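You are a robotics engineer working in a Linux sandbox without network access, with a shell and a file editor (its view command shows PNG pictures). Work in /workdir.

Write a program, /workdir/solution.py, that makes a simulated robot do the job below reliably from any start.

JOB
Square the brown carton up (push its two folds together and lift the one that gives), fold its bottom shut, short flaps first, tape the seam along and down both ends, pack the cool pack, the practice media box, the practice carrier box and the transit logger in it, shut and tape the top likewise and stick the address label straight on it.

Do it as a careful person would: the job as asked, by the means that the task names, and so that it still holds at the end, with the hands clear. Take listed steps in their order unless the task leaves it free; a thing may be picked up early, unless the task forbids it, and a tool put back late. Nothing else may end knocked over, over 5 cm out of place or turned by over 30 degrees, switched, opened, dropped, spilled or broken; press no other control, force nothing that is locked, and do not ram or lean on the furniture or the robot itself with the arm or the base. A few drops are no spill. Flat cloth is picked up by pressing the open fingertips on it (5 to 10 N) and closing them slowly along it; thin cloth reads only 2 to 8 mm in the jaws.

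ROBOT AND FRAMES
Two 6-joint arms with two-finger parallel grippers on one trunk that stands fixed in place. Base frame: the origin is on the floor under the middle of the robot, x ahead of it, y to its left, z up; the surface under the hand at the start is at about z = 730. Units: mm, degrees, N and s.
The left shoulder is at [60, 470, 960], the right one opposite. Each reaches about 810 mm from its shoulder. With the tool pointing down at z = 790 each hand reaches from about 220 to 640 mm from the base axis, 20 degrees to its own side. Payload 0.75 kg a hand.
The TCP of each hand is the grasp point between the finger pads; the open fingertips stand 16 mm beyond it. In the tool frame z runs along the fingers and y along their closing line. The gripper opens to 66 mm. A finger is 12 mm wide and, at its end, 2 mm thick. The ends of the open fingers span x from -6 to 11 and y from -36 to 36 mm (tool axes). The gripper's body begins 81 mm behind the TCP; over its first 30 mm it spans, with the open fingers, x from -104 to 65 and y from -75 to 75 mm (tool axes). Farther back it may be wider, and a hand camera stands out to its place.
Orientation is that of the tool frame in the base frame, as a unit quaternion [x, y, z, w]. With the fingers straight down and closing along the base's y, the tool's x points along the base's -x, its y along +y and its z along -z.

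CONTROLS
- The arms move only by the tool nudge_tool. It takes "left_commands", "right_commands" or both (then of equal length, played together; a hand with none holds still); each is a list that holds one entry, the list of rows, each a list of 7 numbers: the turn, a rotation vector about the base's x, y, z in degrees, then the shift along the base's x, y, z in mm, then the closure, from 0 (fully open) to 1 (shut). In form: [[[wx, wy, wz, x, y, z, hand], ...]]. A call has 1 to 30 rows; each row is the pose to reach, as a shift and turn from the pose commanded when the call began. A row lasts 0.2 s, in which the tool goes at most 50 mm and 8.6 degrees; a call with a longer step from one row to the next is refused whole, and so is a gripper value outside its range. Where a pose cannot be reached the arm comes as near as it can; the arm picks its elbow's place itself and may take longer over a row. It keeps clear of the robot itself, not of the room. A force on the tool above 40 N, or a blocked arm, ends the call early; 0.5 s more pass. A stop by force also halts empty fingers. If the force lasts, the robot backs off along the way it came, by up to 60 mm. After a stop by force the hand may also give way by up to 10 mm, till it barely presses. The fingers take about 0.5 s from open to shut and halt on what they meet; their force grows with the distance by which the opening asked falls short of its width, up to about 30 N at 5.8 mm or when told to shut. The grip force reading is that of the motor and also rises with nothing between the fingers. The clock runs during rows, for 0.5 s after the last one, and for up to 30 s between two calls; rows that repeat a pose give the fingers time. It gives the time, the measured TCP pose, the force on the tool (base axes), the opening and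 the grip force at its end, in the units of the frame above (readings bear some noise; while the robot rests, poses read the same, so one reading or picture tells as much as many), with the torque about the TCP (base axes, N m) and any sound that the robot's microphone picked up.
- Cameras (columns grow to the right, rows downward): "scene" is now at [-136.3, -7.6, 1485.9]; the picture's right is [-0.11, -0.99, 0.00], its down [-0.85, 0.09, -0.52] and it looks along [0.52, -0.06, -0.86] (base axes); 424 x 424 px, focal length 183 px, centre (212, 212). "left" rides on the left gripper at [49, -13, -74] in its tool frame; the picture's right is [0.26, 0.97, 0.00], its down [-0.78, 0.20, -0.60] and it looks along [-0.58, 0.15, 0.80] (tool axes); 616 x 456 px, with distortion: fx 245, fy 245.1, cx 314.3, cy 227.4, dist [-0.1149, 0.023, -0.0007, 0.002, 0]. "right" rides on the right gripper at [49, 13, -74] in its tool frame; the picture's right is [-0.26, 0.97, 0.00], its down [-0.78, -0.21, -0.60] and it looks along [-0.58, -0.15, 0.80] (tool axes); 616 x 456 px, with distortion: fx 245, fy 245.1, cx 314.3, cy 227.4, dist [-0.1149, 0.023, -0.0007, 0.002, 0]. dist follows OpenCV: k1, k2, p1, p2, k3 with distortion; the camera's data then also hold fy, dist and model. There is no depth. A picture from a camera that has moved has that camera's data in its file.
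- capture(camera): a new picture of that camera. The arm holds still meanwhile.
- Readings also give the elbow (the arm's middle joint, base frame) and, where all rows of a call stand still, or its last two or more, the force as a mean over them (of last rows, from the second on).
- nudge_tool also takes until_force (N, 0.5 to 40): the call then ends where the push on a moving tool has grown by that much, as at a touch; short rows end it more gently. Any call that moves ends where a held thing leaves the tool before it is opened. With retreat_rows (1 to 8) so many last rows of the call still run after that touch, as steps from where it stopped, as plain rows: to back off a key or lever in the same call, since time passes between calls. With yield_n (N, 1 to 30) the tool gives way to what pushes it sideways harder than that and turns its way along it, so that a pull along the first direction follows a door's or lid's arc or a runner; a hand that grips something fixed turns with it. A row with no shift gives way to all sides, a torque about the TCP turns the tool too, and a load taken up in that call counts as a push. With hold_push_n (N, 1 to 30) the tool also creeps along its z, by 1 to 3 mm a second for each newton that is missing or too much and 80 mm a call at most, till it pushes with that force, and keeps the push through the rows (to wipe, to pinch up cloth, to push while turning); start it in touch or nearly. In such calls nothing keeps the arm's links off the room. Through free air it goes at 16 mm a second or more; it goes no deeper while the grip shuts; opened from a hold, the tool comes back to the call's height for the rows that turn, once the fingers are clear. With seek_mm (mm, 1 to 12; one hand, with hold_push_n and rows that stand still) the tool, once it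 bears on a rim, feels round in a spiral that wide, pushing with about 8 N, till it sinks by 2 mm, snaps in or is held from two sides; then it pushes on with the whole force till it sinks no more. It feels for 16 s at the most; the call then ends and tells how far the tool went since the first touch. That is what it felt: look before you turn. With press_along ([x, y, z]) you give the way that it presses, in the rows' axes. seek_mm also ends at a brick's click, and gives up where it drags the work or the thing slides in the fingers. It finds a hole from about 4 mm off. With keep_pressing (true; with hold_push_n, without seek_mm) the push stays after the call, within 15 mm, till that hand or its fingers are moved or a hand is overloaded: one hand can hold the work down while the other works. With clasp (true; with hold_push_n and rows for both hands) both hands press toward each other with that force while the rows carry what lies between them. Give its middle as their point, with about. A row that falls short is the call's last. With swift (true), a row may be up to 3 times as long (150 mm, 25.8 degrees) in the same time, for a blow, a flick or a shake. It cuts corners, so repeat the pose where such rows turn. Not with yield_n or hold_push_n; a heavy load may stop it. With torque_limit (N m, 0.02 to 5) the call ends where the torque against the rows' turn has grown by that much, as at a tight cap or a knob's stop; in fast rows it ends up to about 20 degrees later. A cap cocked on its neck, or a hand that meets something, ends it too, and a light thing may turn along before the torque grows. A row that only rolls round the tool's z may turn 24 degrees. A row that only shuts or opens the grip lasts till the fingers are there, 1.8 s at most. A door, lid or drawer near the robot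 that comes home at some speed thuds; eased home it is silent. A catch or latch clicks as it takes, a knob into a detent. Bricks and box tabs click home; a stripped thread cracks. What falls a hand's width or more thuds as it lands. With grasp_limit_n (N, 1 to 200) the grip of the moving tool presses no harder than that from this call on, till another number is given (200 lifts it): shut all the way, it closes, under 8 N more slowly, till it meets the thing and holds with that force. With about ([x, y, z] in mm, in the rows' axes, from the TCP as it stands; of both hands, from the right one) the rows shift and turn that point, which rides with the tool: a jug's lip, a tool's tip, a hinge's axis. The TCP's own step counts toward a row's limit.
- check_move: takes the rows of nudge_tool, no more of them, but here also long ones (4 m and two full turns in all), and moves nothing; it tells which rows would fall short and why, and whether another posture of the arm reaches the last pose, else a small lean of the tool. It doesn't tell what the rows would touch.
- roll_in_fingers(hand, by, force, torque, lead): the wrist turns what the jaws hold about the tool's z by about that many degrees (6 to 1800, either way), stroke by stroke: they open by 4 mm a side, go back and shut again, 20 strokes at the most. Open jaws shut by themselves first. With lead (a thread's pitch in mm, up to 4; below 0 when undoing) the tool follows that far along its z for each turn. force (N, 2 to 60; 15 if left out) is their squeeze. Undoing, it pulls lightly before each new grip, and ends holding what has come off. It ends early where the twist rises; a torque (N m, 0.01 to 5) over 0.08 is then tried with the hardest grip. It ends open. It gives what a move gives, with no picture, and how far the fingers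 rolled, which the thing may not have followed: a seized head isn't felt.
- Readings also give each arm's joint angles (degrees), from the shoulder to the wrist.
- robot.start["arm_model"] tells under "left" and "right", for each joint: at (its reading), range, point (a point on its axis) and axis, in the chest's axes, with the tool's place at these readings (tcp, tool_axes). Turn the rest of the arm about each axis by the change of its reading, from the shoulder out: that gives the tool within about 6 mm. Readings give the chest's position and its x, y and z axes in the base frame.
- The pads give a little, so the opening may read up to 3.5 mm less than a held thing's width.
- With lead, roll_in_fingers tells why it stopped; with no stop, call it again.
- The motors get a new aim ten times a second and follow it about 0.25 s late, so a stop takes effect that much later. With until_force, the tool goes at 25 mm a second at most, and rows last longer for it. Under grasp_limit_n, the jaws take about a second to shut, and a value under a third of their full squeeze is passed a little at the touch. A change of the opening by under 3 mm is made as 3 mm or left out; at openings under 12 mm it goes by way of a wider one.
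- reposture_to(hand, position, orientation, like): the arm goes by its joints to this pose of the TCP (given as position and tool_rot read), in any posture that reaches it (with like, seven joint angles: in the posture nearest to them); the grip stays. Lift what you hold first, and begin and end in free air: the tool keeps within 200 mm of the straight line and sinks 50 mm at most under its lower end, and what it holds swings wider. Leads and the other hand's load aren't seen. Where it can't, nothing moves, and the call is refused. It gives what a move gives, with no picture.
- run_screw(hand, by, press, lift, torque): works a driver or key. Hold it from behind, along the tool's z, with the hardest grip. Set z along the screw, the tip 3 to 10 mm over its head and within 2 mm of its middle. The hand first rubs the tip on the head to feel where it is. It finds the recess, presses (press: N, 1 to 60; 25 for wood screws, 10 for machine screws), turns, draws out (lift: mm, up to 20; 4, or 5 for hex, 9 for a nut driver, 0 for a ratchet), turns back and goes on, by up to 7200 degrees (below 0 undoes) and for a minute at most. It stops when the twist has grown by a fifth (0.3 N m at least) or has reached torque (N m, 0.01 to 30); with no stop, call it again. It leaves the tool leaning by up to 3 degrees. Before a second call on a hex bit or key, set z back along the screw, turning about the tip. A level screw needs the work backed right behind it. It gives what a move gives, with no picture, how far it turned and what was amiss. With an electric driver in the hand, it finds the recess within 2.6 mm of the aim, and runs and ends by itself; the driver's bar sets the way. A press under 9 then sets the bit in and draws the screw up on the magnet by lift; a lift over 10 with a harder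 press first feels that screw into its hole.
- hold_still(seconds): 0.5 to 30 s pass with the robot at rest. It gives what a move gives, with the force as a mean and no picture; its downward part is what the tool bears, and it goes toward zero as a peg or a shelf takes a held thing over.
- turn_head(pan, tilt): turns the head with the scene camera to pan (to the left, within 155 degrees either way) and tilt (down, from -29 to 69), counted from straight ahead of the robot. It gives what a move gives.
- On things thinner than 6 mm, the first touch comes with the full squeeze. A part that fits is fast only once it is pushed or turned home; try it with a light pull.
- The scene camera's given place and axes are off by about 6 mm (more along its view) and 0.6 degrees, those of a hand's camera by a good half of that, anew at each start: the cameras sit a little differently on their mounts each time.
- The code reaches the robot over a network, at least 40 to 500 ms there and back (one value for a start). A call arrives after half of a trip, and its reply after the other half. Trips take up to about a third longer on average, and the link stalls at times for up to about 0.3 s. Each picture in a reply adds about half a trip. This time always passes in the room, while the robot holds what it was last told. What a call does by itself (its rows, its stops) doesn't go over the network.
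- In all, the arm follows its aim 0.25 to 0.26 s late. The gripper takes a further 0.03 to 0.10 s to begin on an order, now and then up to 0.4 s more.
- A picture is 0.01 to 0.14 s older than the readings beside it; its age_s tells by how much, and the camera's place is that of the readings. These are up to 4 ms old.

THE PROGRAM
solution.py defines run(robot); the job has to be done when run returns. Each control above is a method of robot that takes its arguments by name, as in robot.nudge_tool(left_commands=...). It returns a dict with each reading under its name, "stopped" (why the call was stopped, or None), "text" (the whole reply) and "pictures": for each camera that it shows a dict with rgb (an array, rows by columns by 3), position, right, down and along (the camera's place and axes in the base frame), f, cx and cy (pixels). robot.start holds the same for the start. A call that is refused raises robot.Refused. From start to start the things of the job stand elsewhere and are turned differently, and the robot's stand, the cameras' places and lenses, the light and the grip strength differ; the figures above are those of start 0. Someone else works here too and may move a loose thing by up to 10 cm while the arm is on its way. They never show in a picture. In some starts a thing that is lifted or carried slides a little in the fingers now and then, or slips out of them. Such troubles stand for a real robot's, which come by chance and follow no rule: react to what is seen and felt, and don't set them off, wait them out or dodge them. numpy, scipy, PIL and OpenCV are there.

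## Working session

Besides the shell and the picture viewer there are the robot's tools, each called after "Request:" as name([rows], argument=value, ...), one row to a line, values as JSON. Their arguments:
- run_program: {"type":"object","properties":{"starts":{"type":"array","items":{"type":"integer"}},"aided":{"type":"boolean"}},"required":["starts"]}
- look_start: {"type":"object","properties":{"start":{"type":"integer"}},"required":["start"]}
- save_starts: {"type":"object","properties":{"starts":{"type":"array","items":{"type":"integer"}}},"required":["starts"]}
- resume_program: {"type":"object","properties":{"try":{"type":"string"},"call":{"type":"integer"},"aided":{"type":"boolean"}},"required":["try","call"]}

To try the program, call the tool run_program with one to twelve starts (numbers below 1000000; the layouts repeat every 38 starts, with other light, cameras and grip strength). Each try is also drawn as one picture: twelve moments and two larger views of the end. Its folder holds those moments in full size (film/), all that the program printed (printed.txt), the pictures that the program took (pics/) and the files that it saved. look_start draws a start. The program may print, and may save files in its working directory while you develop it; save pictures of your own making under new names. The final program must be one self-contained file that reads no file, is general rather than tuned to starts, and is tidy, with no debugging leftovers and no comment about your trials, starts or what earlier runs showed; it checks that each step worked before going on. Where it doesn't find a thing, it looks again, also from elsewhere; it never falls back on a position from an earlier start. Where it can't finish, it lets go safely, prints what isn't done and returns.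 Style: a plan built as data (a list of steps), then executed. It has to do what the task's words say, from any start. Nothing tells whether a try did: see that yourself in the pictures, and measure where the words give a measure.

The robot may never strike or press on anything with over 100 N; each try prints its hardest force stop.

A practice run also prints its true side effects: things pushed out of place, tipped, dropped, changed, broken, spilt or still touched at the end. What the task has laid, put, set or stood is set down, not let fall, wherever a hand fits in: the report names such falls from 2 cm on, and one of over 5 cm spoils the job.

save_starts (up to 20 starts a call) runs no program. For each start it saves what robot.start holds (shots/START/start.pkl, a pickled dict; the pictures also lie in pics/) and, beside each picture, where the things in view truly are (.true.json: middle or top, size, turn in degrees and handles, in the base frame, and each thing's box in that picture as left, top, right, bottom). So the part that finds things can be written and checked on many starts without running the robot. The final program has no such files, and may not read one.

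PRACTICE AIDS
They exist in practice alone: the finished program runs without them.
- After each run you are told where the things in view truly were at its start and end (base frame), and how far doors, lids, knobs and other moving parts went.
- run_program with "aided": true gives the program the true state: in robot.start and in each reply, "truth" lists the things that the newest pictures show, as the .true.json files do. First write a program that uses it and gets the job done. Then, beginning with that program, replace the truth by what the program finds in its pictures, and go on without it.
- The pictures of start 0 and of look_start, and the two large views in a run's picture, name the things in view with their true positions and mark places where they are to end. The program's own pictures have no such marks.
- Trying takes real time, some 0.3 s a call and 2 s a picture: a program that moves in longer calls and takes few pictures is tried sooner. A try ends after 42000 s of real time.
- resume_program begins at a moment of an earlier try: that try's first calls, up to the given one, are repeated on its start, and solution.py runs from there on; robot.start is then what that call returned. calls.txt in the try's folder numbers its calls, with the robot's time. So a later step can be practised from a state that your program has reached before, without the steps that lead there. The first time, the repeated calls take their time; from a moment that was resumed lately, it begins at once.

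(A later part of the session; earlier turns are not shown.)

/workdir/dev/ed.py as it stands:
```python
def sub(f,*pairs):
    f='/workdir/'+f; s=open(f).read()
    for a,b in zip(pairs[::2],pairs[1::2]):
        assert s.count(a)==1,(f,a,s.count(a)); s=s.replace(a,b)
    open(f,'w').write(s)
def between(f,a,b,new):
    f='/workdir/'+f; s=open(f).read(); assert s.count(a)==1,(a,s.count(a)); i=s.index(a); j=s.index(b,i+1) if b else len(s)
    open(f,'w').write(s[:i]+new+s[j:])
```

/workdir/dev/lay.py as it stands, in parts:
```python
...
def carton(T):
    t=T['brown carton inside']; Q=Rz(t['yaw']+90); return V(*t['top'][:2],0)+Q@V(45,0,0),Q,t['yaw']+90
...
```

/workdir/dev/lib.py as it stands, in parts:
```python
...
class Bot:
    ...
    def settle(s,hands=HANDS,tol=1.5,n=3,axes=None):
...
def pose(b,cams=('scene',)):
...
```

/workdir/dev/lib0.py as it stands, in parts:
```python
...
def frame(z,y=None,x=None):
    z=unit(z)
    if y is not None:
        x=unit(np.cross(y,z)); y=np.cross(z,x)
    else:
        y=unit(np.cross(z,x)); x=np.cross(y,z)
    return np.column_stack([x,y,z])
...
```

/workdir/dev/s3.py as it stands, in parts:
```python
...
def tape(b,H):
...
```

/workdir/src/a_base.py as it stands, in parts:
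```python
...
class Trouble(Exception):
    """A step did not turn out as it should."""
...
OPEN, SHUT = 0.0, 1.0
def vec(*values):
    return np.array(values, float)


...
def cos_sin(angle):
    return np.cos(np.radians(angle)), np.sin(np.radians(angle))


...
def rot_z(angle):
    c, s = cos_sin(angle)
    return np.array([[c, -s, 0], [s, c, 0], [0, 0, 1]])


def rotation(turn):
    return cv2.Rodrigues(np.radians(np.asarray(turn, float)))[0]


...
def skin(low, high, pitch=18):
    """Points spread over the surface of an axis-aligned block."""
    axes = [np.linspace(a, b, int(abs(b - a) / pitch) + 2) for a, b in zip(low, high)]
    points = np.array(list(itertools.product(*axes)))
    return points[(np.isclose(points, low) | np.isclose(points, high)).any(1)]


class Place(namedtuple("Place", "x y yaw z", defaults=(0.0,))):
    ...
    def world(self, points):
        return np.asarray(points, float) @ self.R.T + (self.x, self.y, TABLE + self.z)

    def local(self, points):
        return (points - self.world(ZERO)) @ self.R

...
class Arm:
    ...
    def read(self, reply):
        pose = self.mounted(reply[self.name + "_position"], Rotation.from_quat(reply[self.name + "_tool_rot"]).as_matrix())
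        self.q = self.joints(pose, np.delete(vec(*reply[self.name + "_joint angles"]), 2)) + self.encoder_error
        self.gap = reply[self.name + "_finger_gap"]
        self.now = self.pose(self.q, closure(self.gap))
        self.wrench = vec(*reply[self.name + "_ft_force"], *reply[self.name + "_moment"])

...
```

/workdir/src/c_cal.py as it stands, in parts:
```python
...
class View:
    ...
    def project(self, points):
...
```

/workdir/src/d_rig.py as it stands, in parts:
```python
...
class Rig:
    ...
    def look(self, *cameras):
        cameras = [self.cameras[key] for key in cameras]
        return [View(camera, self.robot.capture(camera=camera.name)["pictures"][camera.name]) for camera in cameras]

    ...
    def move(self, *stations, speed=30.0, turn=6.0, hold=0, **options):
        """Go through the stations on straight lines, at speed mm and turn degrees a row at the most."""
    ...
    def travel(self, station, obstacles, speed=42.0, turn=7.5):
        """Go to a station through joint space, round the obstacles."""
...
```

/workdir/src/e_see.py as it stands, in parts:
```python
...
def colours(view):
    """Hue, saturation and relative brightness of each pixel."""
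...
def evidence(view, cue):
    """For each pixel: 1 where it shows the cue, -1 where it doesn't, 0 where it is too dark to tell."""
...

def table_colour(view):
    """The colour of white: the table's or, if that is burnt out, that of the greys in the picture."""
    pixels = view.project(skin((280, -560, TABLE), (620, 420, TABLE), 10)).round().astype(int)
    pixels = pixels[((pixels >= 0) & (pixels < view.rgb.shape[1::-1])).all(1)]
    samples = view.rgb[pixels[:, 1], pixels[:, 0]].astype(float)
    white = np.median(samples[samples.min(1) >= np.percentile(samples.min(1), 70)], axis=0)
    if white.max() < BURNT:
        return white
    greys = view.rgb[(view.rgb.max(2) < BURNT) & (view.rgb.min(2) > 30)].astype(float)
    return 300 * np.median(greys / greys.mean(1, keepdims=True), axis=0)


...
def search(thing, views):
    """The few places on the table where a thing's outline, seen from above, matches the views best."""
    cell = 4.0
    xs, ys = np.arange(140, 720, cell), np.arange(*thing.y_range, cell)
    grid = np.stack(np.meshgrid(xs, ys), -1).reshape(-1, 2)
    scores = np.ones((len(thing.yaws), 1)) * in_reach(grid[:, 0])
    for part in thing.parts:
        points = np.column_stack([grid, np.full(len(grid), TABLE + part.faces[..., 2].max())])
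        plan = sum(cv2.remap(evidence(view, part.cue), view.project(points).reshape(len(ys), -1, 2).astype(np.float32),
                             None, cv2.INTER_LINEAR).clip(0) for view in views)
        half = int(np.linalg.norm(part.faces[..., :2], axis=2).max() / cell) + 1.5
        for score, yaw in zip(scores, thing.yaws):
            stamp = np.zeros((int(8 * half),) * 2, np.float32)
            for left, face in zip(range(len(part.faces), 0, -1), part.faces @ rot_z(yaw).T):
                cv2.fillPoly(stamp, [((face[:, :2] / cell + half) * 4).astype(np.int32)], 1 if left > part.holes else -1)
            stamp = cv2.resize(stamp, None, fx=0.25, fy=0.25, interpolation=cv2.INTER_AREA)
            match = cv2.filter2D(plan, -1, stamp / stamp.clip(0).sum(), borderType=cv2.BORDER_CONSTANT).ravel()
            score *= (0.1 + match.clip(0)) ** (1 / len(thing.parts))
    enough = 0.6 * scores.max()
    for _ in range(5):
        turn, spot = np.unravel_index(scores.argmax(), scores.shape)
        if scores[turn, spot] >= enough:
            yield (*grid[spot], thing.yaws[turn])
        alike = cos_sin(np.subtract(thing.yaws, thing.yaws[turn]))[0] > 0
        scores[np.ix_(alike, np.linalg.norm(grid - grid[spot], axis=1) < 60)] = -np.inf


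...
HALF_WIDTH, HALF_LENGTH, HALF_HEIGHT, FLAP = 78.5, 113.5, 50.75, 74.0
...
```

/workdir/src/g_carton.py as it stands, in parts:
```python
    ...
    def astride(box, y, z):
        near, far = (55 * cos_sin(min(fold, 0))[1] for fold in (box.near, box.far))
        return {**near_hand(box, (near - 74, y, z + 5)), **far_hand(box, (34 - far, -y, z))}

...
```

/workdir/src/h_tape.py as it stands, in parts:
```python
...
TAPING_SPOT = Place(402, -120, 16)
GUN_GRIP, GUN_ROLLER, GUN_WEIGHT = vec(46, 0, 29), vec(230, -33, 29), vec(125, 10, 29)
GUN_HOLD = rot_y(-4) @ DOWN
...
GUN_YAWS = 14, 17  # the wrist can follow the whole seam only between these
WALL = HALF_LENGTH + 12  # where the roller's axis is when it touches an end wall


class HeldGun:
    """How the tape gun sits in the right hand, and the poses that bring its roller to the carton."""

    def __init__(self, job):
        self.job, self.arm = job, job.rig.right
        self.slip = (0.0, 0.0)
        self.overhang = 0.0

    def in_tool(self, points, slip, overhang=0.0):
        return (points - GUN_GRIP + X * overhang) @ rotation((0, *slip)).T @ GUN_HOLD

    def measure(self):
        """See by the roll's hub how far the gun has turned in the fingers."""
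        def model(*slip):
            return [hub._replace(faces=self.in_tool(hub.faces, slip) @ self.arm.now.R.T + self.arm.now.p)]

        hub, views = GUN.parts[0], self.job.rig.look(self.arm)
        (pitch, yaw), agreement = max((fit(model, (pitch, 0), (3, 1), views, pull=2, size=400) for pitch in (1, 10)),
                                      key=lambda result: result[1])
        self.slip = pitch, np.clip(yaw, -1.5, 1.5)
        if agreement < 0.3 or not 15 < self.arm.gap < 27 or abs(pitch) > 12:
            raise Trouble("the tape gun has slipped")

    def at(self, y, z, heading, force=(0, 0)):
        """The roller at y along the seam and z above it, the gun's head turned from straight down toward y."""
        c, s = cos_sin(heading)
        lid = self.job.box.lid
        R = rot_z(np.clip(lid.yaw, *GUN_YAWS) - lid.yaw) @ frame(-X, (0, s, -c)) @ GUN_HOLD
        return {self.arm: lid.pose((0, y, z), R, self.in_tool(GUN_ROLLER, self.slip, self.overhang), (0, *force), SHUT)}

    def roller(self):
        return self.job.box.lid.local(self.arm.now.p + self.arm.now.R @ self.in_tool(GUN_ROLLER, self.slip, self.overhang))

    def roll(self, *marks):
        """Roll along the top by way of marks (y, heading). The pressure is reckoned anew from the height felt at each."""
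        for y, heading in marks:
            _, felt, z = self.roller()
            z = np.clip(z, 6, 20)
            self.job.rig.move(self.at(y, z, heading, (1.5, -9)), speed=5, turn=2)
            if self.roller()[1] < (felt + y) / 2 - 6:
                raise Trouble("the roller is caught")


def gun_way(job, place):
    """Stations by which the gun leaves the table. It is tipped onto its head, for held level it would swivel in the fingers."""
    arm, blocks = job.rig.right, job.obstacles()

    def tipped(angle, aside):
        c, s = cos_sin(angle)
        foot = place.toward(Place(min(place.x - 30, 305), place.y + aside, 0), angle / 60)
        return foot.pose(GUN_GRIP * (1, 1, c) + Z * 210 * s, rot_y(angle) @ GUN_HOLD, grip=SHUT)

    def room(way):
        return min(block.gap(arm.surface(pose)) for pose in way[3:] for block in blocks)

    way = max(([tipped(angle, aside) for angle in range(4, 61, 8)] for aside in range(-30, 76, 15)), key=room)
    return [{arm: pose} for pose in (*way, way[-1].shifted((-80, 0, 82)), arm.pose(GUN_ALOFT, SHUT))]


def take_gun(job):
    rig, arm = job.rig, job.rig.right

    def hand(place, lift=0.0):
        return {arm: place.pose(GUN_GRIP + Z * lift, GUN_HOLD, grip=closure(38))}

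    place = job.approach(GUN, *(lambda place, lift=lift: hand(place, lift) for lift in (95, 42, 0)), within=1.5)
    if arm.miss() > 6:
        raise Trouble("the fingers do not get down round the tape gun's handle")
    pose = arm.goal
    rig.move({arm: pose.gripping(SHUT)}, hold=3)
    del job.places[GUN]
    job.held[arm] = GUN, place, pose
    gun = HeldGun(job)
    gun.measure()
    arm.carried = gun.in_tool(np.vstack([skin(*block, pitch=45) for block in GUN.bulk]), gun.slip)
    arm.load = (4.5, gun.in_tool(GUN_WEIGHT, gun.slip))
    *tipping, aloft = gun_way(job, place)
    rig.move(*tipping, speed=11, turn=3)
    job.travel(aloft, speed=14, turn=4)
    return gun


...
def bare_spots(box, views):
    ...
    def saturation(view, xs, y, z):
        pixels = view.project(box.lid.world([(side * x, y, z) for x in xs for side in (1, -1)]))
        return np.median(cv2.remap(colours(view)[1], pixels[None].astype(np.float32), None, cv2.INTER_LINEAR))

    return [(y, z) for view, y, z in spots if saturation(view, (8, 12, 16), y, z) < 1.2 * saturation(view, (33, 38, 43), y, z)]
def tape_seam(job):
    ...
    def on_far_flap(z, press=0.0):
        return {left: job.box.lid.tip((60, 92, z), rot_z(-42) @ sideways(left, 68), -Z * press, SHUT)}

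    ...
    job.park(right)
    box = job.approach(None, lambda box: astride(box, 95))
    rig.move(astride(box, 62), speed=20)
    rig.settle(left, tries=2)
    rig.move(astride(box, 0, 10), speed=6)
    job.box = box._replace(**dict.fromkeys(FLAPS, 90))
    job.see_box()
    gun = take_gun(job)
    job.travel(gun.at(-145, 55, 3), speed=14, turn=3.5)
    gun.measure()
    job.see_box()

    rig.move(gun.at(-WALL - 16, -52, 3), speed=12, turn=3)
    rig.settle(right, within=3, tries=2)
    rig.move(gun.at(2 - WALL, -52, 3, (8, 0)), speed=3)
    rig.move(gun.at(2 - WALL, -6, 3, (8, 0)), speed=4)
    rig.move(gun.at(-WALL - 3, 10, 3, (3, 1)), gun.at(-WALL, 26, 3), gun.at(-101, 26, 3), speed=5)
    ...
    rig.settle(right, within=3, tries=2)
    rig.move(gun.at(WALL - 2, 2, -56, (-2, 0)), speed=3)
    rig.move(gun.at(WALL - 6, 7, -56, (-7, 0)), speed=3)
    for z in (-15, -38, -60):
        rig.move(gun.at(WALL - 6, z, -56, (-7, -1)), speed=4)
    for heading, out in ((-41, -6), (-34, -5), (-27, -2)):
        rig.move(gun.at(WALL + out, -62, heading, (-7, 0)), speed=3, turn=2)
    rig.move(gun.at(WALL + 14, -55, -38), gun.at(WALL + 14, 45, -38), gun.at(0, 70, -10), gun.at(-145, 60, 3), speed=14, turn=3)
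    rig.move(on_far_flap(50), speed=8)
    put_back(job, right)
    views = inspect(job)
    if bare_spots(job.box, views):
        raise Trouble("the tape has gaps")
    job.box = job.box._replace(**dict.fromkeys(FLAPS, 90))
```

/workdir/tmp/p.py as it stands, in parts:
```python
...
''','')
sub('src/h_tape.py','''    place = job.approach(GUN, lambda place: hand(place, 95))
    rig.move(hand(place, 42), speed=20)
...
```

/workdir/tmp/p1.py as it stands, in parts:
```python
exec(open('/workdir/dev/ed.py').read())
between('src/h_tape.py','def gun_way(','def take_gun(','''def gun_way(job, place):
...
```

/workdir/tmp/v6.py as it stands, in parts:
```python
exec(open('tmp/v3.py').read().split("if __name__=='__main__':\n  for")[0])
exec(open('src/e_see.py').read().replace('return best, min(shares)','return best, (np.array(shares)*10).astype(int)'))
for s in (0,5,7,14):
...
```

```bash
cd /workdir && cat > tmp/ed1.py <<'E'
exec(open('/workdir/dev/ed.py').read())
f='src/h_tape.py'
sub(f,"vec(46, 0, 29), vec(230, -33, 29)","vec(45, 0, 20), vec(234, -33, 29)")
s=open(f).read()
a=s.index("class HeldGun:"); b=s.index("def gun_way")
s=s[:a]+'''class HeldGun:
    """How the tape gun sits in the right hand, and the strokes that its roller makes on the carton."""

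    def __init__(self, job):
        self.job, self.rig, self.arm = job, job.rig, job.rig.right
        self.slip = (0.0, 0.0)
        self.overhang = self.aside = 0.0

    def in_tool(self, points, slip):
        return (points - GUN_GRIP + X * self.overhang) @ rotation((0, *slip)).T @ GUN_HOLD

    def seen_slip(self):
        """How far the gun has turned in the fingers, by where its roller's black end shows."""
        view, = self.rig.look(self.arm)
        level = colours(view)[2]
        darkness = 1 - level / (cv2.morphologyEx(level, cv2.MORPH_CLOSE, np.ones((21, 1))) + 0.03)
        slips = list(itertools.product(np.arange(-11, 11, 0.25), np.arange(-10, 6, 0.5)))
        face = GUN_ROLLER + skin((-8, -9, 25), (8, 9, 25), 4)
        points = np.array([self.in_tool(face, slip) for slip in slips]) @ self.arm.now.R.T + self.arm.now.p
        scores = sample(darkness, view, points).mean(1)
        if scores.max() < 0.4 or not 15 < self.arm.gap < 28:
            raise Trouble("the tape gun has slipped")
        return slips[scores.argmax()]

    def measure(self):
        self.slip = self.seen_slip()

    def at(self, y, z, heading=None, force=(0, 0)):
        """The roller at y along the seam and z above it, the gun's head turned from straight down toward y."""
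        c, s = cos_sin(np.interp(y, *HEADINGS) if heading is None else heading)
        lid = self.job.box.lid
        R = rot_z(np.clip(lid.yaw, *GUN_YAWS) - lid.yaw) @ frame(-X, (0, s, -c)) @ GUN_HOLD
        return {self.arm: lid.pose((self.aside, y, z), R, self.in_tool(GUN_ROLLER, self.slip), (0, *force), SHUT)}

    def roller(self, slip=None):
        return self.job.box.lid.local(self.arm.now.p + self.arm.now.R @ self.in_tool(GUN_ROLLER, slip or self.slip))

    def lay(self, *stations, **pace):
        """Move, and tell whether tape was heard to come off the roll."""
        before = self.rig.heard.count("rip")
        self.rig.move(*stations, **pace)
        return self.rig.heard.count("rip") > before

    def insist(self, stroke, *arguments):
        """Make a stroke, if need be again and a little to either side, till it lays tape."""
        for attempt, self.aside in enumerate((self.aside, 6, -6)):
            if stroke(attempt, *arguments):
                return
        raise Trouble("no tape comes off the gun")

    def up_the_end(self, attempt):
        self.rig.move(self.at(-WALL - 16, -50), speed=12, turn=3)
        self.rig.settle(self.arm, within=3, tries=2)
        self.rig.move(self.at(2 + 4 * attempt - WALL, -50, force=(8, 0)), speed=3)
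        return self.lay(self.at(2 + 4 * attempt - WALL, -8, force=(8, 0)), speed=4)

    def land(self, y):
        self.rig.move(self.at(self.roller()[1], 27), speed=6, turn=3)
        self.rig.move(self.at(y, 25), speed=8, turn=3)
        self.measure()
        self.rig.move(self.at(y, 22), speed=5)
        self.rig.settle(self.arm, tries=2)
        self.rig.move(self.at(y, 12, force=(0.5, -8)), speed=3)

    def roll(self, end):
        """Roll along the top. From stretch to stretch, the pressure is reckoned anew from the height felt."""
        start, laid = self.roller()[1], []
        for y in np.linspace(start, end, int((end - start) / 24) + 2):
            self.measure()
            _, felt, z = self.roller()
            laid.append(self.lay(self.at(y, np.clip(z, 6, 20), force=(1.5, -9)), speed=5, turn=2))
            if self.roller()[1] < (felt + y) / 2 - 8:
                raise Trouble("the roller is caught")
        return any(laid[-2:])

    def along_the_top(self, attempt, end):
        if attempt:
            self.land(max(end - 80, LANDING))
        return self.roll(end)

    def down_the_end(self, attempt):
        rig, heading, wall = self.rig, -56 - 2 * attempt, WALL - 6 - 4 * attempt
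        if attempt:
            rig.move(self.at(WALL + 12, -45, heading), self.at(WALL + 12, 27, heading), speed=8)
            self.land(70)
        self.roll(108)
        rig.move(self.at(119, 11, force=(1.5, -7)), speed=3, turn=2)
        rig.move(self.at(WALL + 3, 8, -46, (1, -3)), self.at(WALL + 7, 1, heading), speed=3, turn=2)
        rig.settle(self.arm, within=3, tries=2)
        rig.move(self.at(WALL - 2, 2, heading, (-2, 0)), self.at(wall, 7, heading, (-7, 0)), speed=3)
        sag = np.clip(7 - self.roller(self.seen_slip())[2], 5, 30)
        rig.move(self.at(wall, max(7, sag - 7), heading, (-7, 0)), speed=3)
        return self.lay(self.at(wall, sag - 56, heading, (-7, -1)), speed=4)

    def cut(self):
        """Tip the blade against the tape and draw the gun away."""
        z = self.roller()[2]
        self.rig.move(self.at(WALL - 5, z, -34, (-7, 0)), speed=3, turn=2)
        self.rig.move(self.at(WALL + 16, z + 5), self.at(WALL + 16, 45), self.at(0, 70), self.at(-145, 60), speed=14, turn=3)


'''+s[b:]
a=s.index("    job.travel(gun.at(-145, 55, 3)"); b=s.index("    rig.move(on_far_flap(50)")
s=s[:a]+'''    job.travel(gun.at(-145, 55), speed=14, turn=3.5)
    gun.measure()
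    gun.insist(gun.up_the_end)
    rig.move(gun.at(-WALL - 3, 10, force=(3, 1)), gun.at(-WALL, 26), speed=5)
    gun.land(LANDING)
    gun.insist(gun.along_the_top, -62)
    gun.overhang = np.clip(gun.roller()[2] - 12, -10, 15)
    gun.insist(gun.along_the_top, -25)

    rig.move(astride(job.box, 45), speed=6)
    rig.move(on_far_flap(35), speed=15)
    rig.settle(left, tries=2)
    rig.move(on_far_flap(0, 12), speed=5)
    for end in (13, 51, 89):
        gun.insist(gun.along_the_top, end)
    gun.insist(gun.down_the_end)
    gun.cut()
'''+s[b:]
s=s.replace('''WALL = HALF_LENGTH + 12  # where the roller's axis is when it touches an end wall
''','''WALL = HALF_LENGTH + 12  # where the roller's axis is when it touches an end wall
LANDING = -101  # where it comes down on the top
HEADINGS = (-100, -25, 60, 88, 108, 119), (3, -5, -15, -24, -32, -38)  # places along the seam, and how the gun leans there
''')
s=s.replace('''        pixels = view.project(box.lid.world([(side * x, y, z) for x in xs for side in (1, -1)]))
        return np.median(cv2.remap(colours(view)[1], pixels[None].astype(np.float32), None, cv2.INTER_LINEAR))
''','''        return np.median(sample(colours(view)[1], view, box.lid.world([[(side * x, y, z) for x in xs] for side in (1, -1)])))
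''')
s=s.replace('''    gun = HeldGun(job)
    gun.measure()
''','''    gun = HeldGun(job)
    gun.measure()
''')
open(f,'w').write(s)
sub('src/e_see.py','''def table_colour(view):''','''def sample(values, view, points):
    """A picture's values where the view shows a grid of points."""
    pixels = view.project(points.reshape(-1, 3)).reshape(len(points), -1, 2)
    return cv2.remap(values, pixels.astype(np.float32), None, cv2.INTER_LINEAR)


def table_colour(view):''',
'''        plan = sum(cv2.remap(evidence(view, part.cue), view.project(points).reshape(len(ys), -1, 2).astype(np.float32),
                             None, cv2.INTER_LINEAR).clip(0) for view in views)
''','''        plan = sum(sample(evidence(view, part.cue), view, points.reshape(len(ys), -1, 3)).clip(0) for view in views)
''')
E
python3 tmp/ed1.py; cat dev/dry_more.py; cat src/g_carton.py
```

```text
import os
d=eval(os.environ.get('D','0,0,0')); TAPING_SPOT=Place(TAPING_SPOT.x+d[0],TAPING_SPOT.y+d[1],TAPING_SPOT.yaw+d[2])

bare_spots=lambda *a:[]

see_label=lambda j,g,**k:g
fit=lambda *a,**k:(None,0)

if os.environ.get('LAB'):
    def prep(job): job.box=Box(*TAPING_SPOT[:3],ON_BOTTOM,0,0,90,90,90,90,ON_BOTTOM); [job.places.pop(t) for t in (FLAT,*ITEMS)]
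    PLAN[1:-3]=[Step('prep',prep)]
def _m(s): s.slip=(float(os.environ.get('SLIP',0)),0)
HeldGun.measure=_m


# ---------------------------------------------------------------- opening the flat carton

def sliding_way(job):
    """Places through which the flat carton gets to its spot without brushing the tape gun."""
    start = job.places[FLAT]
    gun = job.places[GUN].world(np.vstack([disc(124, 27, 5, 53)[0], skin((-62, 0, 5), (70, 11, 5))]))
    way = [start]
    for share in np.linspace(0, 1, 7)[1:]:
        place = start.toward(job.flat_spot, share)
        while FLAT.blocks(place)[0].gap(gun) < 8:
            place = place._replace(y=place.y + 3)
        way.append(place)
    return way


def slide_flat(job):
    rig = job.rig

    def hands(place, start, z, press=0.0, drag=0.0):
        station = {}
        for arm, along in zip(rig.arms, (78, -130)):
            spot = (np.clip(0.5 * (390 - start.world((0, along, 0))[0]), -35, 50), along, z)
            x, y, _ = max((end.world(spot) - arm.shoulder for end in (start, job.flat_spot)), key=norm)
            R = rot_z(bearing(y, x) - start.yaw / 2) @ rot_y(-np.clip((np.hypot(x, y) - 535) / 3.5, 6, 28)) @ DOWN
            onward = unit(job.flat_spot.world(spot) - start.world(spot)) @ place.R
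            station[arm] = place.tip(spot, R, onward * drag - Z * press)
        return station

    for _ in range(4):
        clear_room(job)
        start = job.approach(FLAT, lambda place: hands(place, place, 85))
        if start.distance(job.flat_spot) < 16:
            return
        way = sliding_way(job)
        rig.move(hands(start, start, 28), speed=20)
        rig.move(hands(start, start, 10, 4), speed=6)
        rig.move(*(hands(place, start, 10, 4, 3) for place in way), speed=9, turn=2.5)
        rig.move(hands(way[-1], start, 85), speed=15)
        job.places[FLAT] = way[-1]
        job.find(FLAT, *rig.arms)
    raise Trouble("the flat carton does not follow the fingers")


def buckle(job):
    """Push the folds together and lift the right one. Gives the carton's place and where the folds' fingers stood."""
    rig, (left, right) = job.rig, job.rig.arms

    def hands(flat, left_tip, right_tip, left_force=ZERO, right_force=ZERO):
        return {left: flat.tip(left_tip, sideways(left, 22), left_force), right: flat.tip(right_tip, sideways(right, 0), right_force)}

    def tips():
        return [flat.local(arm.now.tip) * (0, 1, 1) for arm in rig.arms]

    flat = job.approach(FLAT, *(lambda flat, z=z: hands(flat, (0, 126, z), (0, -280, z)) for z in (85, 22)))
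    if flat.distance(job.flat_spot) > 25:
        raise Trouble("the flat carton is off its spot")
    rig.move(hands(flat, (0, 126, 0), (0, -280, -3), (0, 0, -5)), speed=5)
    pin, heel = tips()
    if max(pin[2], heel[2]) > 7:
        raise Trouble("a finger came down on the carton")
    rig.move(hands(flat, pin, heel + Z * 4, (0, 0, -8)))
    heel[1] = pin[1] - 388

    def squeeze(push, lift=0, press=0):
        return hands(flat, pin, heel + (0, lift ** 2 / 500, lift), (0, -0.7 * push, -10), (0, push, -press))

    rig.move(squeeze(3, 4), squeeze(4, press=5), squeeze(8, press=4), speed=3.5)
    heel = tips()[1]
    push = min(16 + 1.5 * job.attempt, 21)
    rig.move(squeeze(8, 18), speed=3)
    span = np.subtract(*tips())[1]
    rig.move(squeeze(push, 18), speed=4, hold=3)
    rig.move(squeeze(push, 45), squeeze(14, 68), speed=3.5)
    if span - np.subtract(*tips())[1] < 12.5:
        rig.move(squeeze(3, 4), hands(flat, pin + (0, 5, 15), heel + (0, -12, 15)), speed=8)
        raise Trouble("neither fold gave")
    return flat, pin, heel


def square_up(job):
    """Open the carton, and bend it as far past square as it goes, for it springs back."""
    rig, (left, right) = job.rig, job.rig.arms
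    slide_flat(job)
    flat, pin, heel = buckle(job)

    def fold(angle):
        c, s = cos_sin(angle)
        return heel + (0, 150 * (1 - c), 150 * s - 0.1 * min(angle, 84))

    def one_finger(point, twist=90, force=ZERO):
        return {right: flat.tip(point, rot_z(twist - 90) @ rot_x(21) @ DOWN, force, finger=-1)}

    rig.move({left: flat.tip(pin, sideways(left, 28), (0, -1, -5)), right: flat.tip(fold(38), sideways(right, 0), (0, 2, 0))}, speed=8)
    rig.move(*({right: flat.tip(fold(angle), sideways(right, 0), (0, 1, 0))} for angle in (45, 55, 65, 75, 84)), speed=12)
    rig.settle(right)
    del job.places[FLAT]
    job.box = Box(*flat.world((-20, pin[1] - 121, 0))[:2], flat.yaw, HALF_WIDTH, -90, 0, 0, 0, 0, 0, ON_FLAPS)
    corner = fold(84) - X * 34
    rig.move(*(one_finger(corner + Y * 12 * (1 - cos_sin(twist)[0]), twist) for twist in (0, 22, 45, 67, 90)), turn=5)
    rig.settle(right)
    rig.move(one_finger(corner + (0, 12, -8), force=(0, 0, -4)), speed=3)
    rig.move(*({left: flat.tip(pin + step, sideways(left, 28))} for step in ((0, 12, 8), (0, 70, 80), (0, 180, 200))), speed=20)
    shift = flat.local(right.now.tip - right.now.R[:, 1] * 34) - fold(85)
    rig.move(*(one_finger(fold(angle) + shift, force=(0, 1, -np.clip((138 - angle) / 6, 0, 5)))
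               for angle in np.linspace(85, 138, 8)), speed=8)
    rig.move(*(one_finger(fold(angle) + shift + step) for angle, step in ((125, Z * 8), (95, (0, -15, 25)), (90, (0, -80, 40)))),
             speed=12)
    if abs(job.see_box(shear=6).shear) > 25:
        raise Trouble("the carton sprang back out of square")


# ---------------------------------------------------------------- carrying the carton between the hands

def clasp(arm, middle, turn, tilt, gap=0.0, force=0.0, spot=ZERO, roll=0.0, spin=0.0, grip=OPEN):
    """Fingertips against an end wall of the carton, which is turned by turn about its middle."""
    R = turn @ rot_y(roll) @ sideways(arm, 90 - tilt) @ rot_z(spin)
    inward = -arm.side * turn[:, 1]
    edge = np.clip(29 * R[:, 0] @ inward, -5, 5)
    return middle.pose(turn @ spot - inward * (HALF_LENGTH + gap), R, vec(edge, 0, FINGER), inward * force, grip)


def raised(place, by):
    return place._replace(z=place.z + by)


def stand_up(job):
    """Turn the lying carton so that its bottom flaps point up."""
    rig, (left, right) = job.rig, job.rig.arms

    def hands(middle, angle, gap=0.0, force=7.0):
        shared = dict(middle=middle, turn=rot_y(angle), gap=gap, force=0 if gap else force, spot=Z * 26)
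        return {left: clasp(left, tilt=16, roll=-45, **shared),
                right: clasp(right, tilt=16 * (1 - angle / 45), roll=45, spin=180, **shared)}

    start = job.approach(None, lambda box: hands(raised(box.middle, 80), 0, 60), lambda box: hands(box.middle, 0, 25), shear=4).middle
    end = job.folding_spot._replace(z=ON_FLAPS)
    rig.move(hands(start, 0), speed=6)
    rig.move(hands(raised(start, 30), 0), speed=10)
    rig.move(*(hands(raised(end, 50), angle) for angle in range(0, 91, 15)), hands(raised(end, 12), 90), speed=14, turn=5)
    rig.move(hands(raised(end, -3), 90), speed=4)
    rig.move(hands(end, 90, 25), hands(raised(end, 120), 90, 90), speed=15)
    job.box = job.box._replace(**end._asdict(), pitch=0)
    job.see_box(shear=4)


def slide_box(job, spot, within):
    """Slide the standing carton to a spot."""
    rig = job.rig

    def hands(middle, gap=0.0):
        return {arm: clasp(arm, middle, rot_z(job.box.shear), tilt, gap, 0 if gap else 6, Z * 33, spin=180)
                for arm, tilt in zip(rig.arms, (16, 26))}

    for _ in range(3):
        if job.box.middle.distance(spot) < within:
            return
        start = job.approach(None, lambda box: hands(raised(box.middle, 70), 55), lambda box: hands(box.middle, 22)).middle
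        end = spot._replace(z=start.z)
        rig.move(hands(start), speed=6)
        rig.move(hands(raised(start, 3)), hands(raised(end, 3)), speed=8, turn=2)
        rig.move(hands(end), speed=5)
        rig.move(hands(end, 25), hands(raised(end, 70), 55), speed=15)
        job.box = job.box._replace(**end._asdict())
        job.see_box()
    if job.box.middle.distance(spot) > 2 * within:
        raise Trouble("the carton does not slide to its spot")


def turn_over(job):
    """Set the carton on its taped bottom: the left hand turns it, the shut right one is the pivot."""
    rig, (left, right) = job.rig, job.rig.arms

    def hands(middle, angle, gap=0.0):
        force, turn = 0 if gap else 7, rot_y(-angle) @ rot_z(job.box.shear)
        pivot = turn @ (0, -HALF_LENGTH, -19) + Y * HALF_LENGTH
        return {left: clasp(left, middle, turn, 14 * cos_sin(angle)[0], gap, force, Z * -19),
                right: clasp(right, middle, np.eye(3), 14, gap, force, pivot, spin=180, grip=SHUT)}

    start = job.approach(None, lambda box: hands(raised(box.middle, 100), 0, 70), lambda box: hands(box.middle, 0, 25)).middle
    end = job.folding_spot._replace(z=ON_BOTTOM)
    high = end._replace(z=180)
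    rig.move(hands(start, 0), speed=6)
    rig.move(hands(raised(start, 40), 0), hands(high, 0), speed=10, turn=2)
    rig.move(*(hands(high, angle) for angle in range(15, 181, 15)), turn=5)
    rig.move(hands(raised(end, 15), 180), speed=10)
    rig.move(hands(raised(end, -2), 180), speed=4)
    rig.move(hands(raised(end, 4), 180, 25), hands(raised(end, 160), 180, 70), speed=15)
    job.box = Box(*end, 0, -job.box.shear, 0, 0, 0, 0, ON_BOTTOM)
    job.see_box()


# ---------------------------------------------------------------- the flaps

LOCKING = 19  # from this fold on, a long flap keeps the short ones down


def inspect(job):
    """Look at the carton from both ends. Flaps are taken to be folded no farther than the pictures prove."""
    job.travel({arm: job.box.lid.tip((0, 185 * arm.side, 55), sideways(arm, 80)) for arm in job.rig.arms})
    views, free = job.rig.look("scene", *job.rig.arms), dict.fromkeys(FLAPS, 24)
    box, agreement = job.box.fitted(views, **free)
    if agreement < 0.9:
        raise Trouble("the carton does not stand as it should")
    least, _ = box._replace(near=min(box.near, 0), far=min(box.far, 0)).fitted(views, x=0, y=0, yaw=0, near=16, far=16)
    job.box = box._replace(**{flap: min(getattr(box, flap), getattr(least, flap), 90) for flap in FLAPS})
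    return views


def spread_flaps(job):
    """Bend the long flaps outward, to let the hand in."""
    rig = job.rig

    def hands(box, angle, back=0.0, up=0.0):
        c, s = cos_sin(angle)
        station = {}
        for arm in rig.arms:
            mirror = vec(-arm.side, 1, 1)
            outward = vec(c, 0, -s) * mirror
            point = vec(75 + 55 * s, 0, 55 * c + up) * mirror - outward * (back + 4)
            R = rot_y(arm.side * (12 - angle / 10)) @ sideways(arm, 40)
            station[arm] = box.rim.tip(point, R, ZERO if back else outward * 4.5, SHUT)
        return station

    box = job.approach(None, lambda box: hands(box, 0, 16, 70))
    rig.move(hands(box, 0, 16), speed=25)
    rig.settle(*rig.arms)
    rig.move(*(hands(box, angle) for angle in (0, 15, 30, 45)), speed=8)
    rig.move(hands(box, 5, 10), hands(box, 0, 12, 70), speed=15)
    job.box = box._replace(near=-14, far=-14)
    inspect(job)
    if max(job.box.near, job.box.far) > -6:
        raise Trouble("the long flaps do not stay apart")


def fold_short_flaps(job):
    rig = job.rig

    def hands(box, angle, out=0.0, up=0.0):
        radius = np.interp(angle, (30, 60, 90, 120), (55, 52, 42, 36)) + up
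        lean = np.interp(angle, (0, 30, 60, 90, 120), (78, 55, 30, 22, 18))
        c, s = cos_sin(angle)
        off = out + 3 + 5 * abs(cos_sin(angle + lean)[0])
        push = 0 if out else (40 + 1.5 * angle) / radius
        return {arm: box.rim.tip((0, arm.side * (110 - radius * s + off * c), radius * c + off * s - 3.75), sideways(arm, lean),
                                 -push * vec(0, arm.side * c, s)) for arm in rig.arms}

    slide_box(job, job.folding_spot, 30)
    box = job.approach(None, lambda box: hands(box, 0, 60, 20), lambda box: hands(box, 0, 22), shear=3, near=8, far=8)
    rig.move(*(hands(box, angle) for angle in range(0, 91, 10)), speed=8, turn=4)
    rig.move(hands(box, 108), speed=4)
    rig.move(hands(box, 90), hands(box, 60), hands(box, 45, 20), hands(box, 40, 50, 80), speed=15)
    job.box = box._replace(left=50, right=50, shear=np.clip(box.shear, -2.4, 2.4))
    inspect(job)
    if min(job.box.left, job.box.right) < 33:
        raise Trouble("the short flaps do not stay folded")


def on_long_flap(box, side, angle, y, R, radius=56.0, off=0.0, press=0.0, finger=0):
    """Fingertips on the outside of the near (-1) or far (1) long flap, bending it to the angle, or off it."""
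    c, s = cos_sin(angle)
    outward = vec(side * c, 0, s)
    point = vec(side * (77 - radius * s), y, radius * c) + outward * (3 + off)
    force = ZERO if off else -outward * min(45 + 2.9 * angle, 226) / radius - Z * press
    return box.rim.tip(point, R, force, OPEN if finger else SHUT, finger)


def fold_far_flap(job):
    """Both hands hold the short flaps down while the right one rolls the far flap over them; the left one creases it."""
    rig, (left, right) = job.rig, job.rig.arms

    def near_hand(box, point, lean=55, force=ZERO):
        return {left: box.rim.tip(point, rot_z(-14) @ sideways(left, lean), force)}

    def far_hand(box, point, roll=0, force=ZERO):
        return {right: box.rim.tip(point, rot_y(-min(1.1 * roll, 22)) @ sideways(right, 52) @ rot_z(-roll), force, finger=-1)}

    def astride(box, y, z):
        near, far = (55 * cos_sin(min(fold, 0))[1] for fold in (box.near, box.far))
        return {**near_hand(box, (near - 74, y, z + 5)), **far_hand(box, (34 - far, -y, z))}

    def crease(angle, radius=56, **contact):
        return {left: on_long_flap(box, 1, angle, 25, sideways(left, 12), radius, finger=-1, **contact)}

    if job.box.far > LOCKING:
        return
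    slide_box(job, job.folding_spot, 35)
    box = job.approach(None, lambda box: astride(box, 120, 110), near=8, far=8)
    rig.move(astride(box, 84, 50), speed=20)
    rig.move({**near_hand(box, (-74, 84, 26)), **far_hand(box, (25, -86, 22))}, speed=8)
    rig.settle(left, right, tries=2)
    rig.move({**near_hand(box, (-74, 84, -8), force=(0, 0, -10)), **far_hand(box, (25, -86, -8), 0, (0, 0, -11))}, speed=8)
    rig.move(*(far_hand(box, (25, -86, -8), roll, (-roll / 30, 0, -11)) for roll in (20, 40, 57)), turn=4)
    rig.move(near_hand(box, (-70, 84, 90), 40), crease(45, off=35), speed=15)
    rig.move(crease(45, off=12), speed=12)
    rig.settle(left)
    rig.move(crease(45), crease(60, press=1.5), speed=6)
    rig.bear_down(left)
    rig.move(*(far_hand(box, (x, -86, -8), roll, (0, 0, -1)) for x, roll in ((20, 40), (18, 18))), turn=4)
    rig.move(far_hand(box, (14, -90, 8), 18), far_hand(box, (5, -140, 16), 18), speed=6)
    rig.move({**crease(75, 54, press=2), **far_hand(box, (5, -160, 25), 18)}, crease(90, 52, press=5), speed=6)
    rig.move(crease(70, 54), crease(45, off=5), near_hand(box, (5, 45, 90), 25), speed=12)
    job.box = box._replace(far=47, left=88, right=88)
    inspect(job)
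    if job.box.far <= LOCKING:
        raise Trouble("the far flap does not stay over the short ones")


def fold_near_flap(job):
    """The left hand holds the far flap and with it the carton down, the right one folds."""
    rig, (left, right) = job.rig, job.rig.arms

    def hand(arm, box, angle, **contact):
        return {arm: on_long_flap(box, arm.side, angle, 30 * arm.side, sideways(arm, 28), **contact)}

    def hands(box, off):
        return {**hand(left, box, box.far, off=off), **hand(right, box, box.near, off=off + 8)}

    def sweep(arm, start, press):
        return [hand(arm, box, angle, radius=62 - angle / 9, press=press * (angle == 90)) for angle in np.linspace(start, 90, 6)]

    slide_box(job, job.folding_spot, 40)
    box = job.approach(None, lambda box: {arm: pose.shifted(Z * 40) for arm, pose in hands(box, 20).items()}, near=6, far=6)
    rig.move(hands(box, 12), speed=15)
    rig.settle(left, right, tries=2)
    rig.move(*sweep(left, box.far, 6), *sweep(right, box.near, 3), speed=7)
    rig.move(*({**hand(left, box, angle, off=off), **hand(right, box, angle, off=off)} for angle, off in ((70, 0), (45, 8), (30, 50))),
             speed=12)
    job.box = box._replace(near=47, far=47)
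    inspect(job)
    if min(job.box.near, job.box.far) < 38:
        raise Trouble("the long flaps spring back too far")
```

```bash
cd /workdir && cat > tmp/ed2.py <<'E'
exec(open('/workdir/dev/ed.py').read())
f='src/h_tape.py'
s=open(f).read()
a=s.index("    def roll(self, end):"); b=s.index("    def down_the_end")
s=s[:a]+'''    def roll(self, end):
        """Roll along the top for as long as tape comes. The pressure is reckoned anew from the height felt on the way."""
        start = self.roller()[1]
        for y in np.linspace(start, end, int(abs(end - start) / 22) + 2):
            self.measure()
            _, felt, z = self.roller()
            if self.lay(self.at(y, np.clip(z, 6, 20), force=(1.5, -9)), speed=5, turn=2):
                self.laid = self.roller()[1]
            if self.roller()[1] < (felt + y) / 2 - 8:
                raise Trouble("the roller is caught")
            if self.roller()[1] > self.laid + 33:
                return False
        return True

    def along_the_top(self, attempt, end):
        if attempt:
            self.land(max(self.laid - 40, LANDING))
        return self.roll(end)

'''+s[b:]
open(f,'w').write(s)
sub(f,'''        self.overhang = self.aside = 0.0
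''','''        self.overhang = self.aside = 0.0
        self.laid = LANDING
''','''    for end in (13, 51, 89):
        gun.insist(gun.along_the_top, end)
''','''    gun.insist(gun.along_the_top, 92)
''')
E
python3 tmp/ed2.py; cat >> dev/dry_more.py <<'E'
HeldGun.seen_slip=lambda s:(s.slip[0],-5)
HeldGun.lay=lambda s,*a,**k:s.rig.move(*a,**k) or True
E
SLIP=-4 python3 dev/dry.py "[3,9]" | grep -E "^[0-9]|gun|put_back|tape_|_the_|roll|land|cut|lay"; grep -n -B7 -A14 "STOP.*left the tool" runs/096_start1/log.txt | sed -n '1,200p' | grep -E "STOP|!!|find|pick|pack|move_aside" | tail -32 | sed 's/ r\[.*//' | cut -c1-200
```

```text
3 890; 9 927; 
14-  find practice carrier box [464 212 171] T[464 213 172 13 0]
15-33 57 s pick:1022 l[464 214 41]e[0 1 -1]g54
16-34 58 m pick:1022 l[467 214 9]e[2 2 -1]g54
17-  find practice carrier box [465 213 172] T[464 213 172 13 0]
18-38 62 s pick:1022 l[463 214 8]e[-1 1 -2]g54
19-39 65 m pick:1024 l[462 214 9]e[-2 2 -1]g39
20-40 66 m pick:1030 l[465 213 87]e[0 1 2]g40
21:  STOP 41 stopped in row 1 (left hand): the held thing left the tool; the commanded pose is now the measured one
22-!! stopped in row 1 (left hand): the held thing left the tool
34-53 92 t pick:1022 l[465 212 83]e[1 -1 -2]g54
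35-  find practice carrier box [466 237 173] T[465 238 174 13 0]
317-459 788 m pick:1022 l[383 419 17]e[-1 0 -1]
318-  find practice media box [377 424 165] T[377 424 166 19 0]
319-461 788 s pick:1022 l[383 419 17]e[-1 0 -1]
320-462 792 m pick:1024 l[384 419 17]e[0 0 -1]g57
321-463 793 m pick:1030 l[383 420 91]e[-1 1 -1]g57
322-465 803 t pack:1107 l[-1 -53 142]e[-1 -3 4]g57
324:  STOP 468 stopped in row 3 (left hand): the held thing left the tool; the commanded pose is now the measured one
325-!! stopped in row 3 (left hand): the held thing left the tool
337-482 853 t pick:1022 l[386 418 92]e[2 -2 -1]
338-484 853 m pick:1022 l[386 418 92]e[2 -2 -1]
```

```bash
cd /workdir && cat runs/096_start1/printed.txt | cut -c1-300; sed -n '325,336p' runs/096_start1/log.txt | sed 's/ r\[.*//' | cut -c1-160;  grep -n -B4 -A1 "STOP.*left the tool" runs/096_start6/log.txt runs/096_start4/log.txt | sed 's/runs.096_//; s/.log.txt//' | cut -c1-190 | grep -v "T\[" | head -24; grep -c "STOP.*left the tool" runs/096*/log.txt | tr '\n' ' '
```

```text
square the carton up: stopped in row 1 (left hand): the held thing left the tool
tape the bottom: the tape gun has slipped
pack the practice media box: stopped in row 3 (left hand): the held thing left the tool
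pack the practice media box: things keep moving
GAVE UP at 10
!! stopped in row 3 (left hand): the held thing left the tool
469 808 m let_go:1785 l[0 -46 92]e[-2 1 0]g8
470 810 m let_go:1786 l[-1 -34 121]e[-2 0 -1]g1
471 812 m let_go:1787 l[1 -9 151]e[-2 0 -2]g1
474 829 t put_back:1546 l[59 382 -24]e[-3 2 -3]g1
474 829 m put_back:1547 l[59 382 -24]e[-3 2 -3]g1
475 831 m set_down:1043 l[62 380 -70]e[0 0 1]g1
475 831 s set_down:1044 l[62 380 -70]e[0 0 1]g1
476 832 m set_down:1045 l[61 380 -86]e[-2 0 -1]g1
477 834 m set_down:1048 l[60 380 -87]e[-2 0 -2]
478 836 m set_down:1049 l[63 381 -10]e[1 1 1]
480 844 t let_go:1791 l[28 329 148]e[0 1 0]
start6-350-488 707 m pick:1022 l[523 332 10]e[-1 0 2]g54b[0 -6 3 -6 -2 5] r[370 -202 160]e[-1 -1 0]  
start6-352-492 709 s pick:1022 l[526 330 9]e[2 -2 2]g54 r[370 -202 160]e[-1 -1 0]  
start6-353-493 712 m pick:1024 l[528 333 8]e[3 1 1]g42 r[370 -202 160]e[-1 -1 0]  
start6:354:  STOP 494 stopped in row 5 (left hand): the held thing left the tool; the commanded pose is now the measured one
start6-355-!! stopped in row 5 (left hand): the held thing left the tool
--
start4-167-232 345 s take_gun:1525 l[390 -49 180]e[1 3 2]b[-1 -9 5 -2 -3 -2] r[408 -460 13]e[0 0 0]g38  
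start4-168-233 347 m take_gun:1529 l[390 -49 180]e[1 3 2]b[-1 -9 5 -2 -3 -2] r[408 -461 13]e[1 -1 0]g22  
start4:170:  STOP 235 stopped in row 7 (right hand): the held thing left the tool; the commanded pose is now the measured one
start4-171-!! stopped in row 7 (right hand): the held thing left the tool
runs/096_start0/log.txt:0 runs/096_start1/log.txt:2 runs/096_start11/log.txt:0 runs/096_start2/log.txt:0 runs/096_start3/log.txt:0 runs/096_start4/log.txt:1 runs/096_start5/log.txt:0 runs/096_start6/log.txt:1 runs/096_start9/log.txt:0 
```

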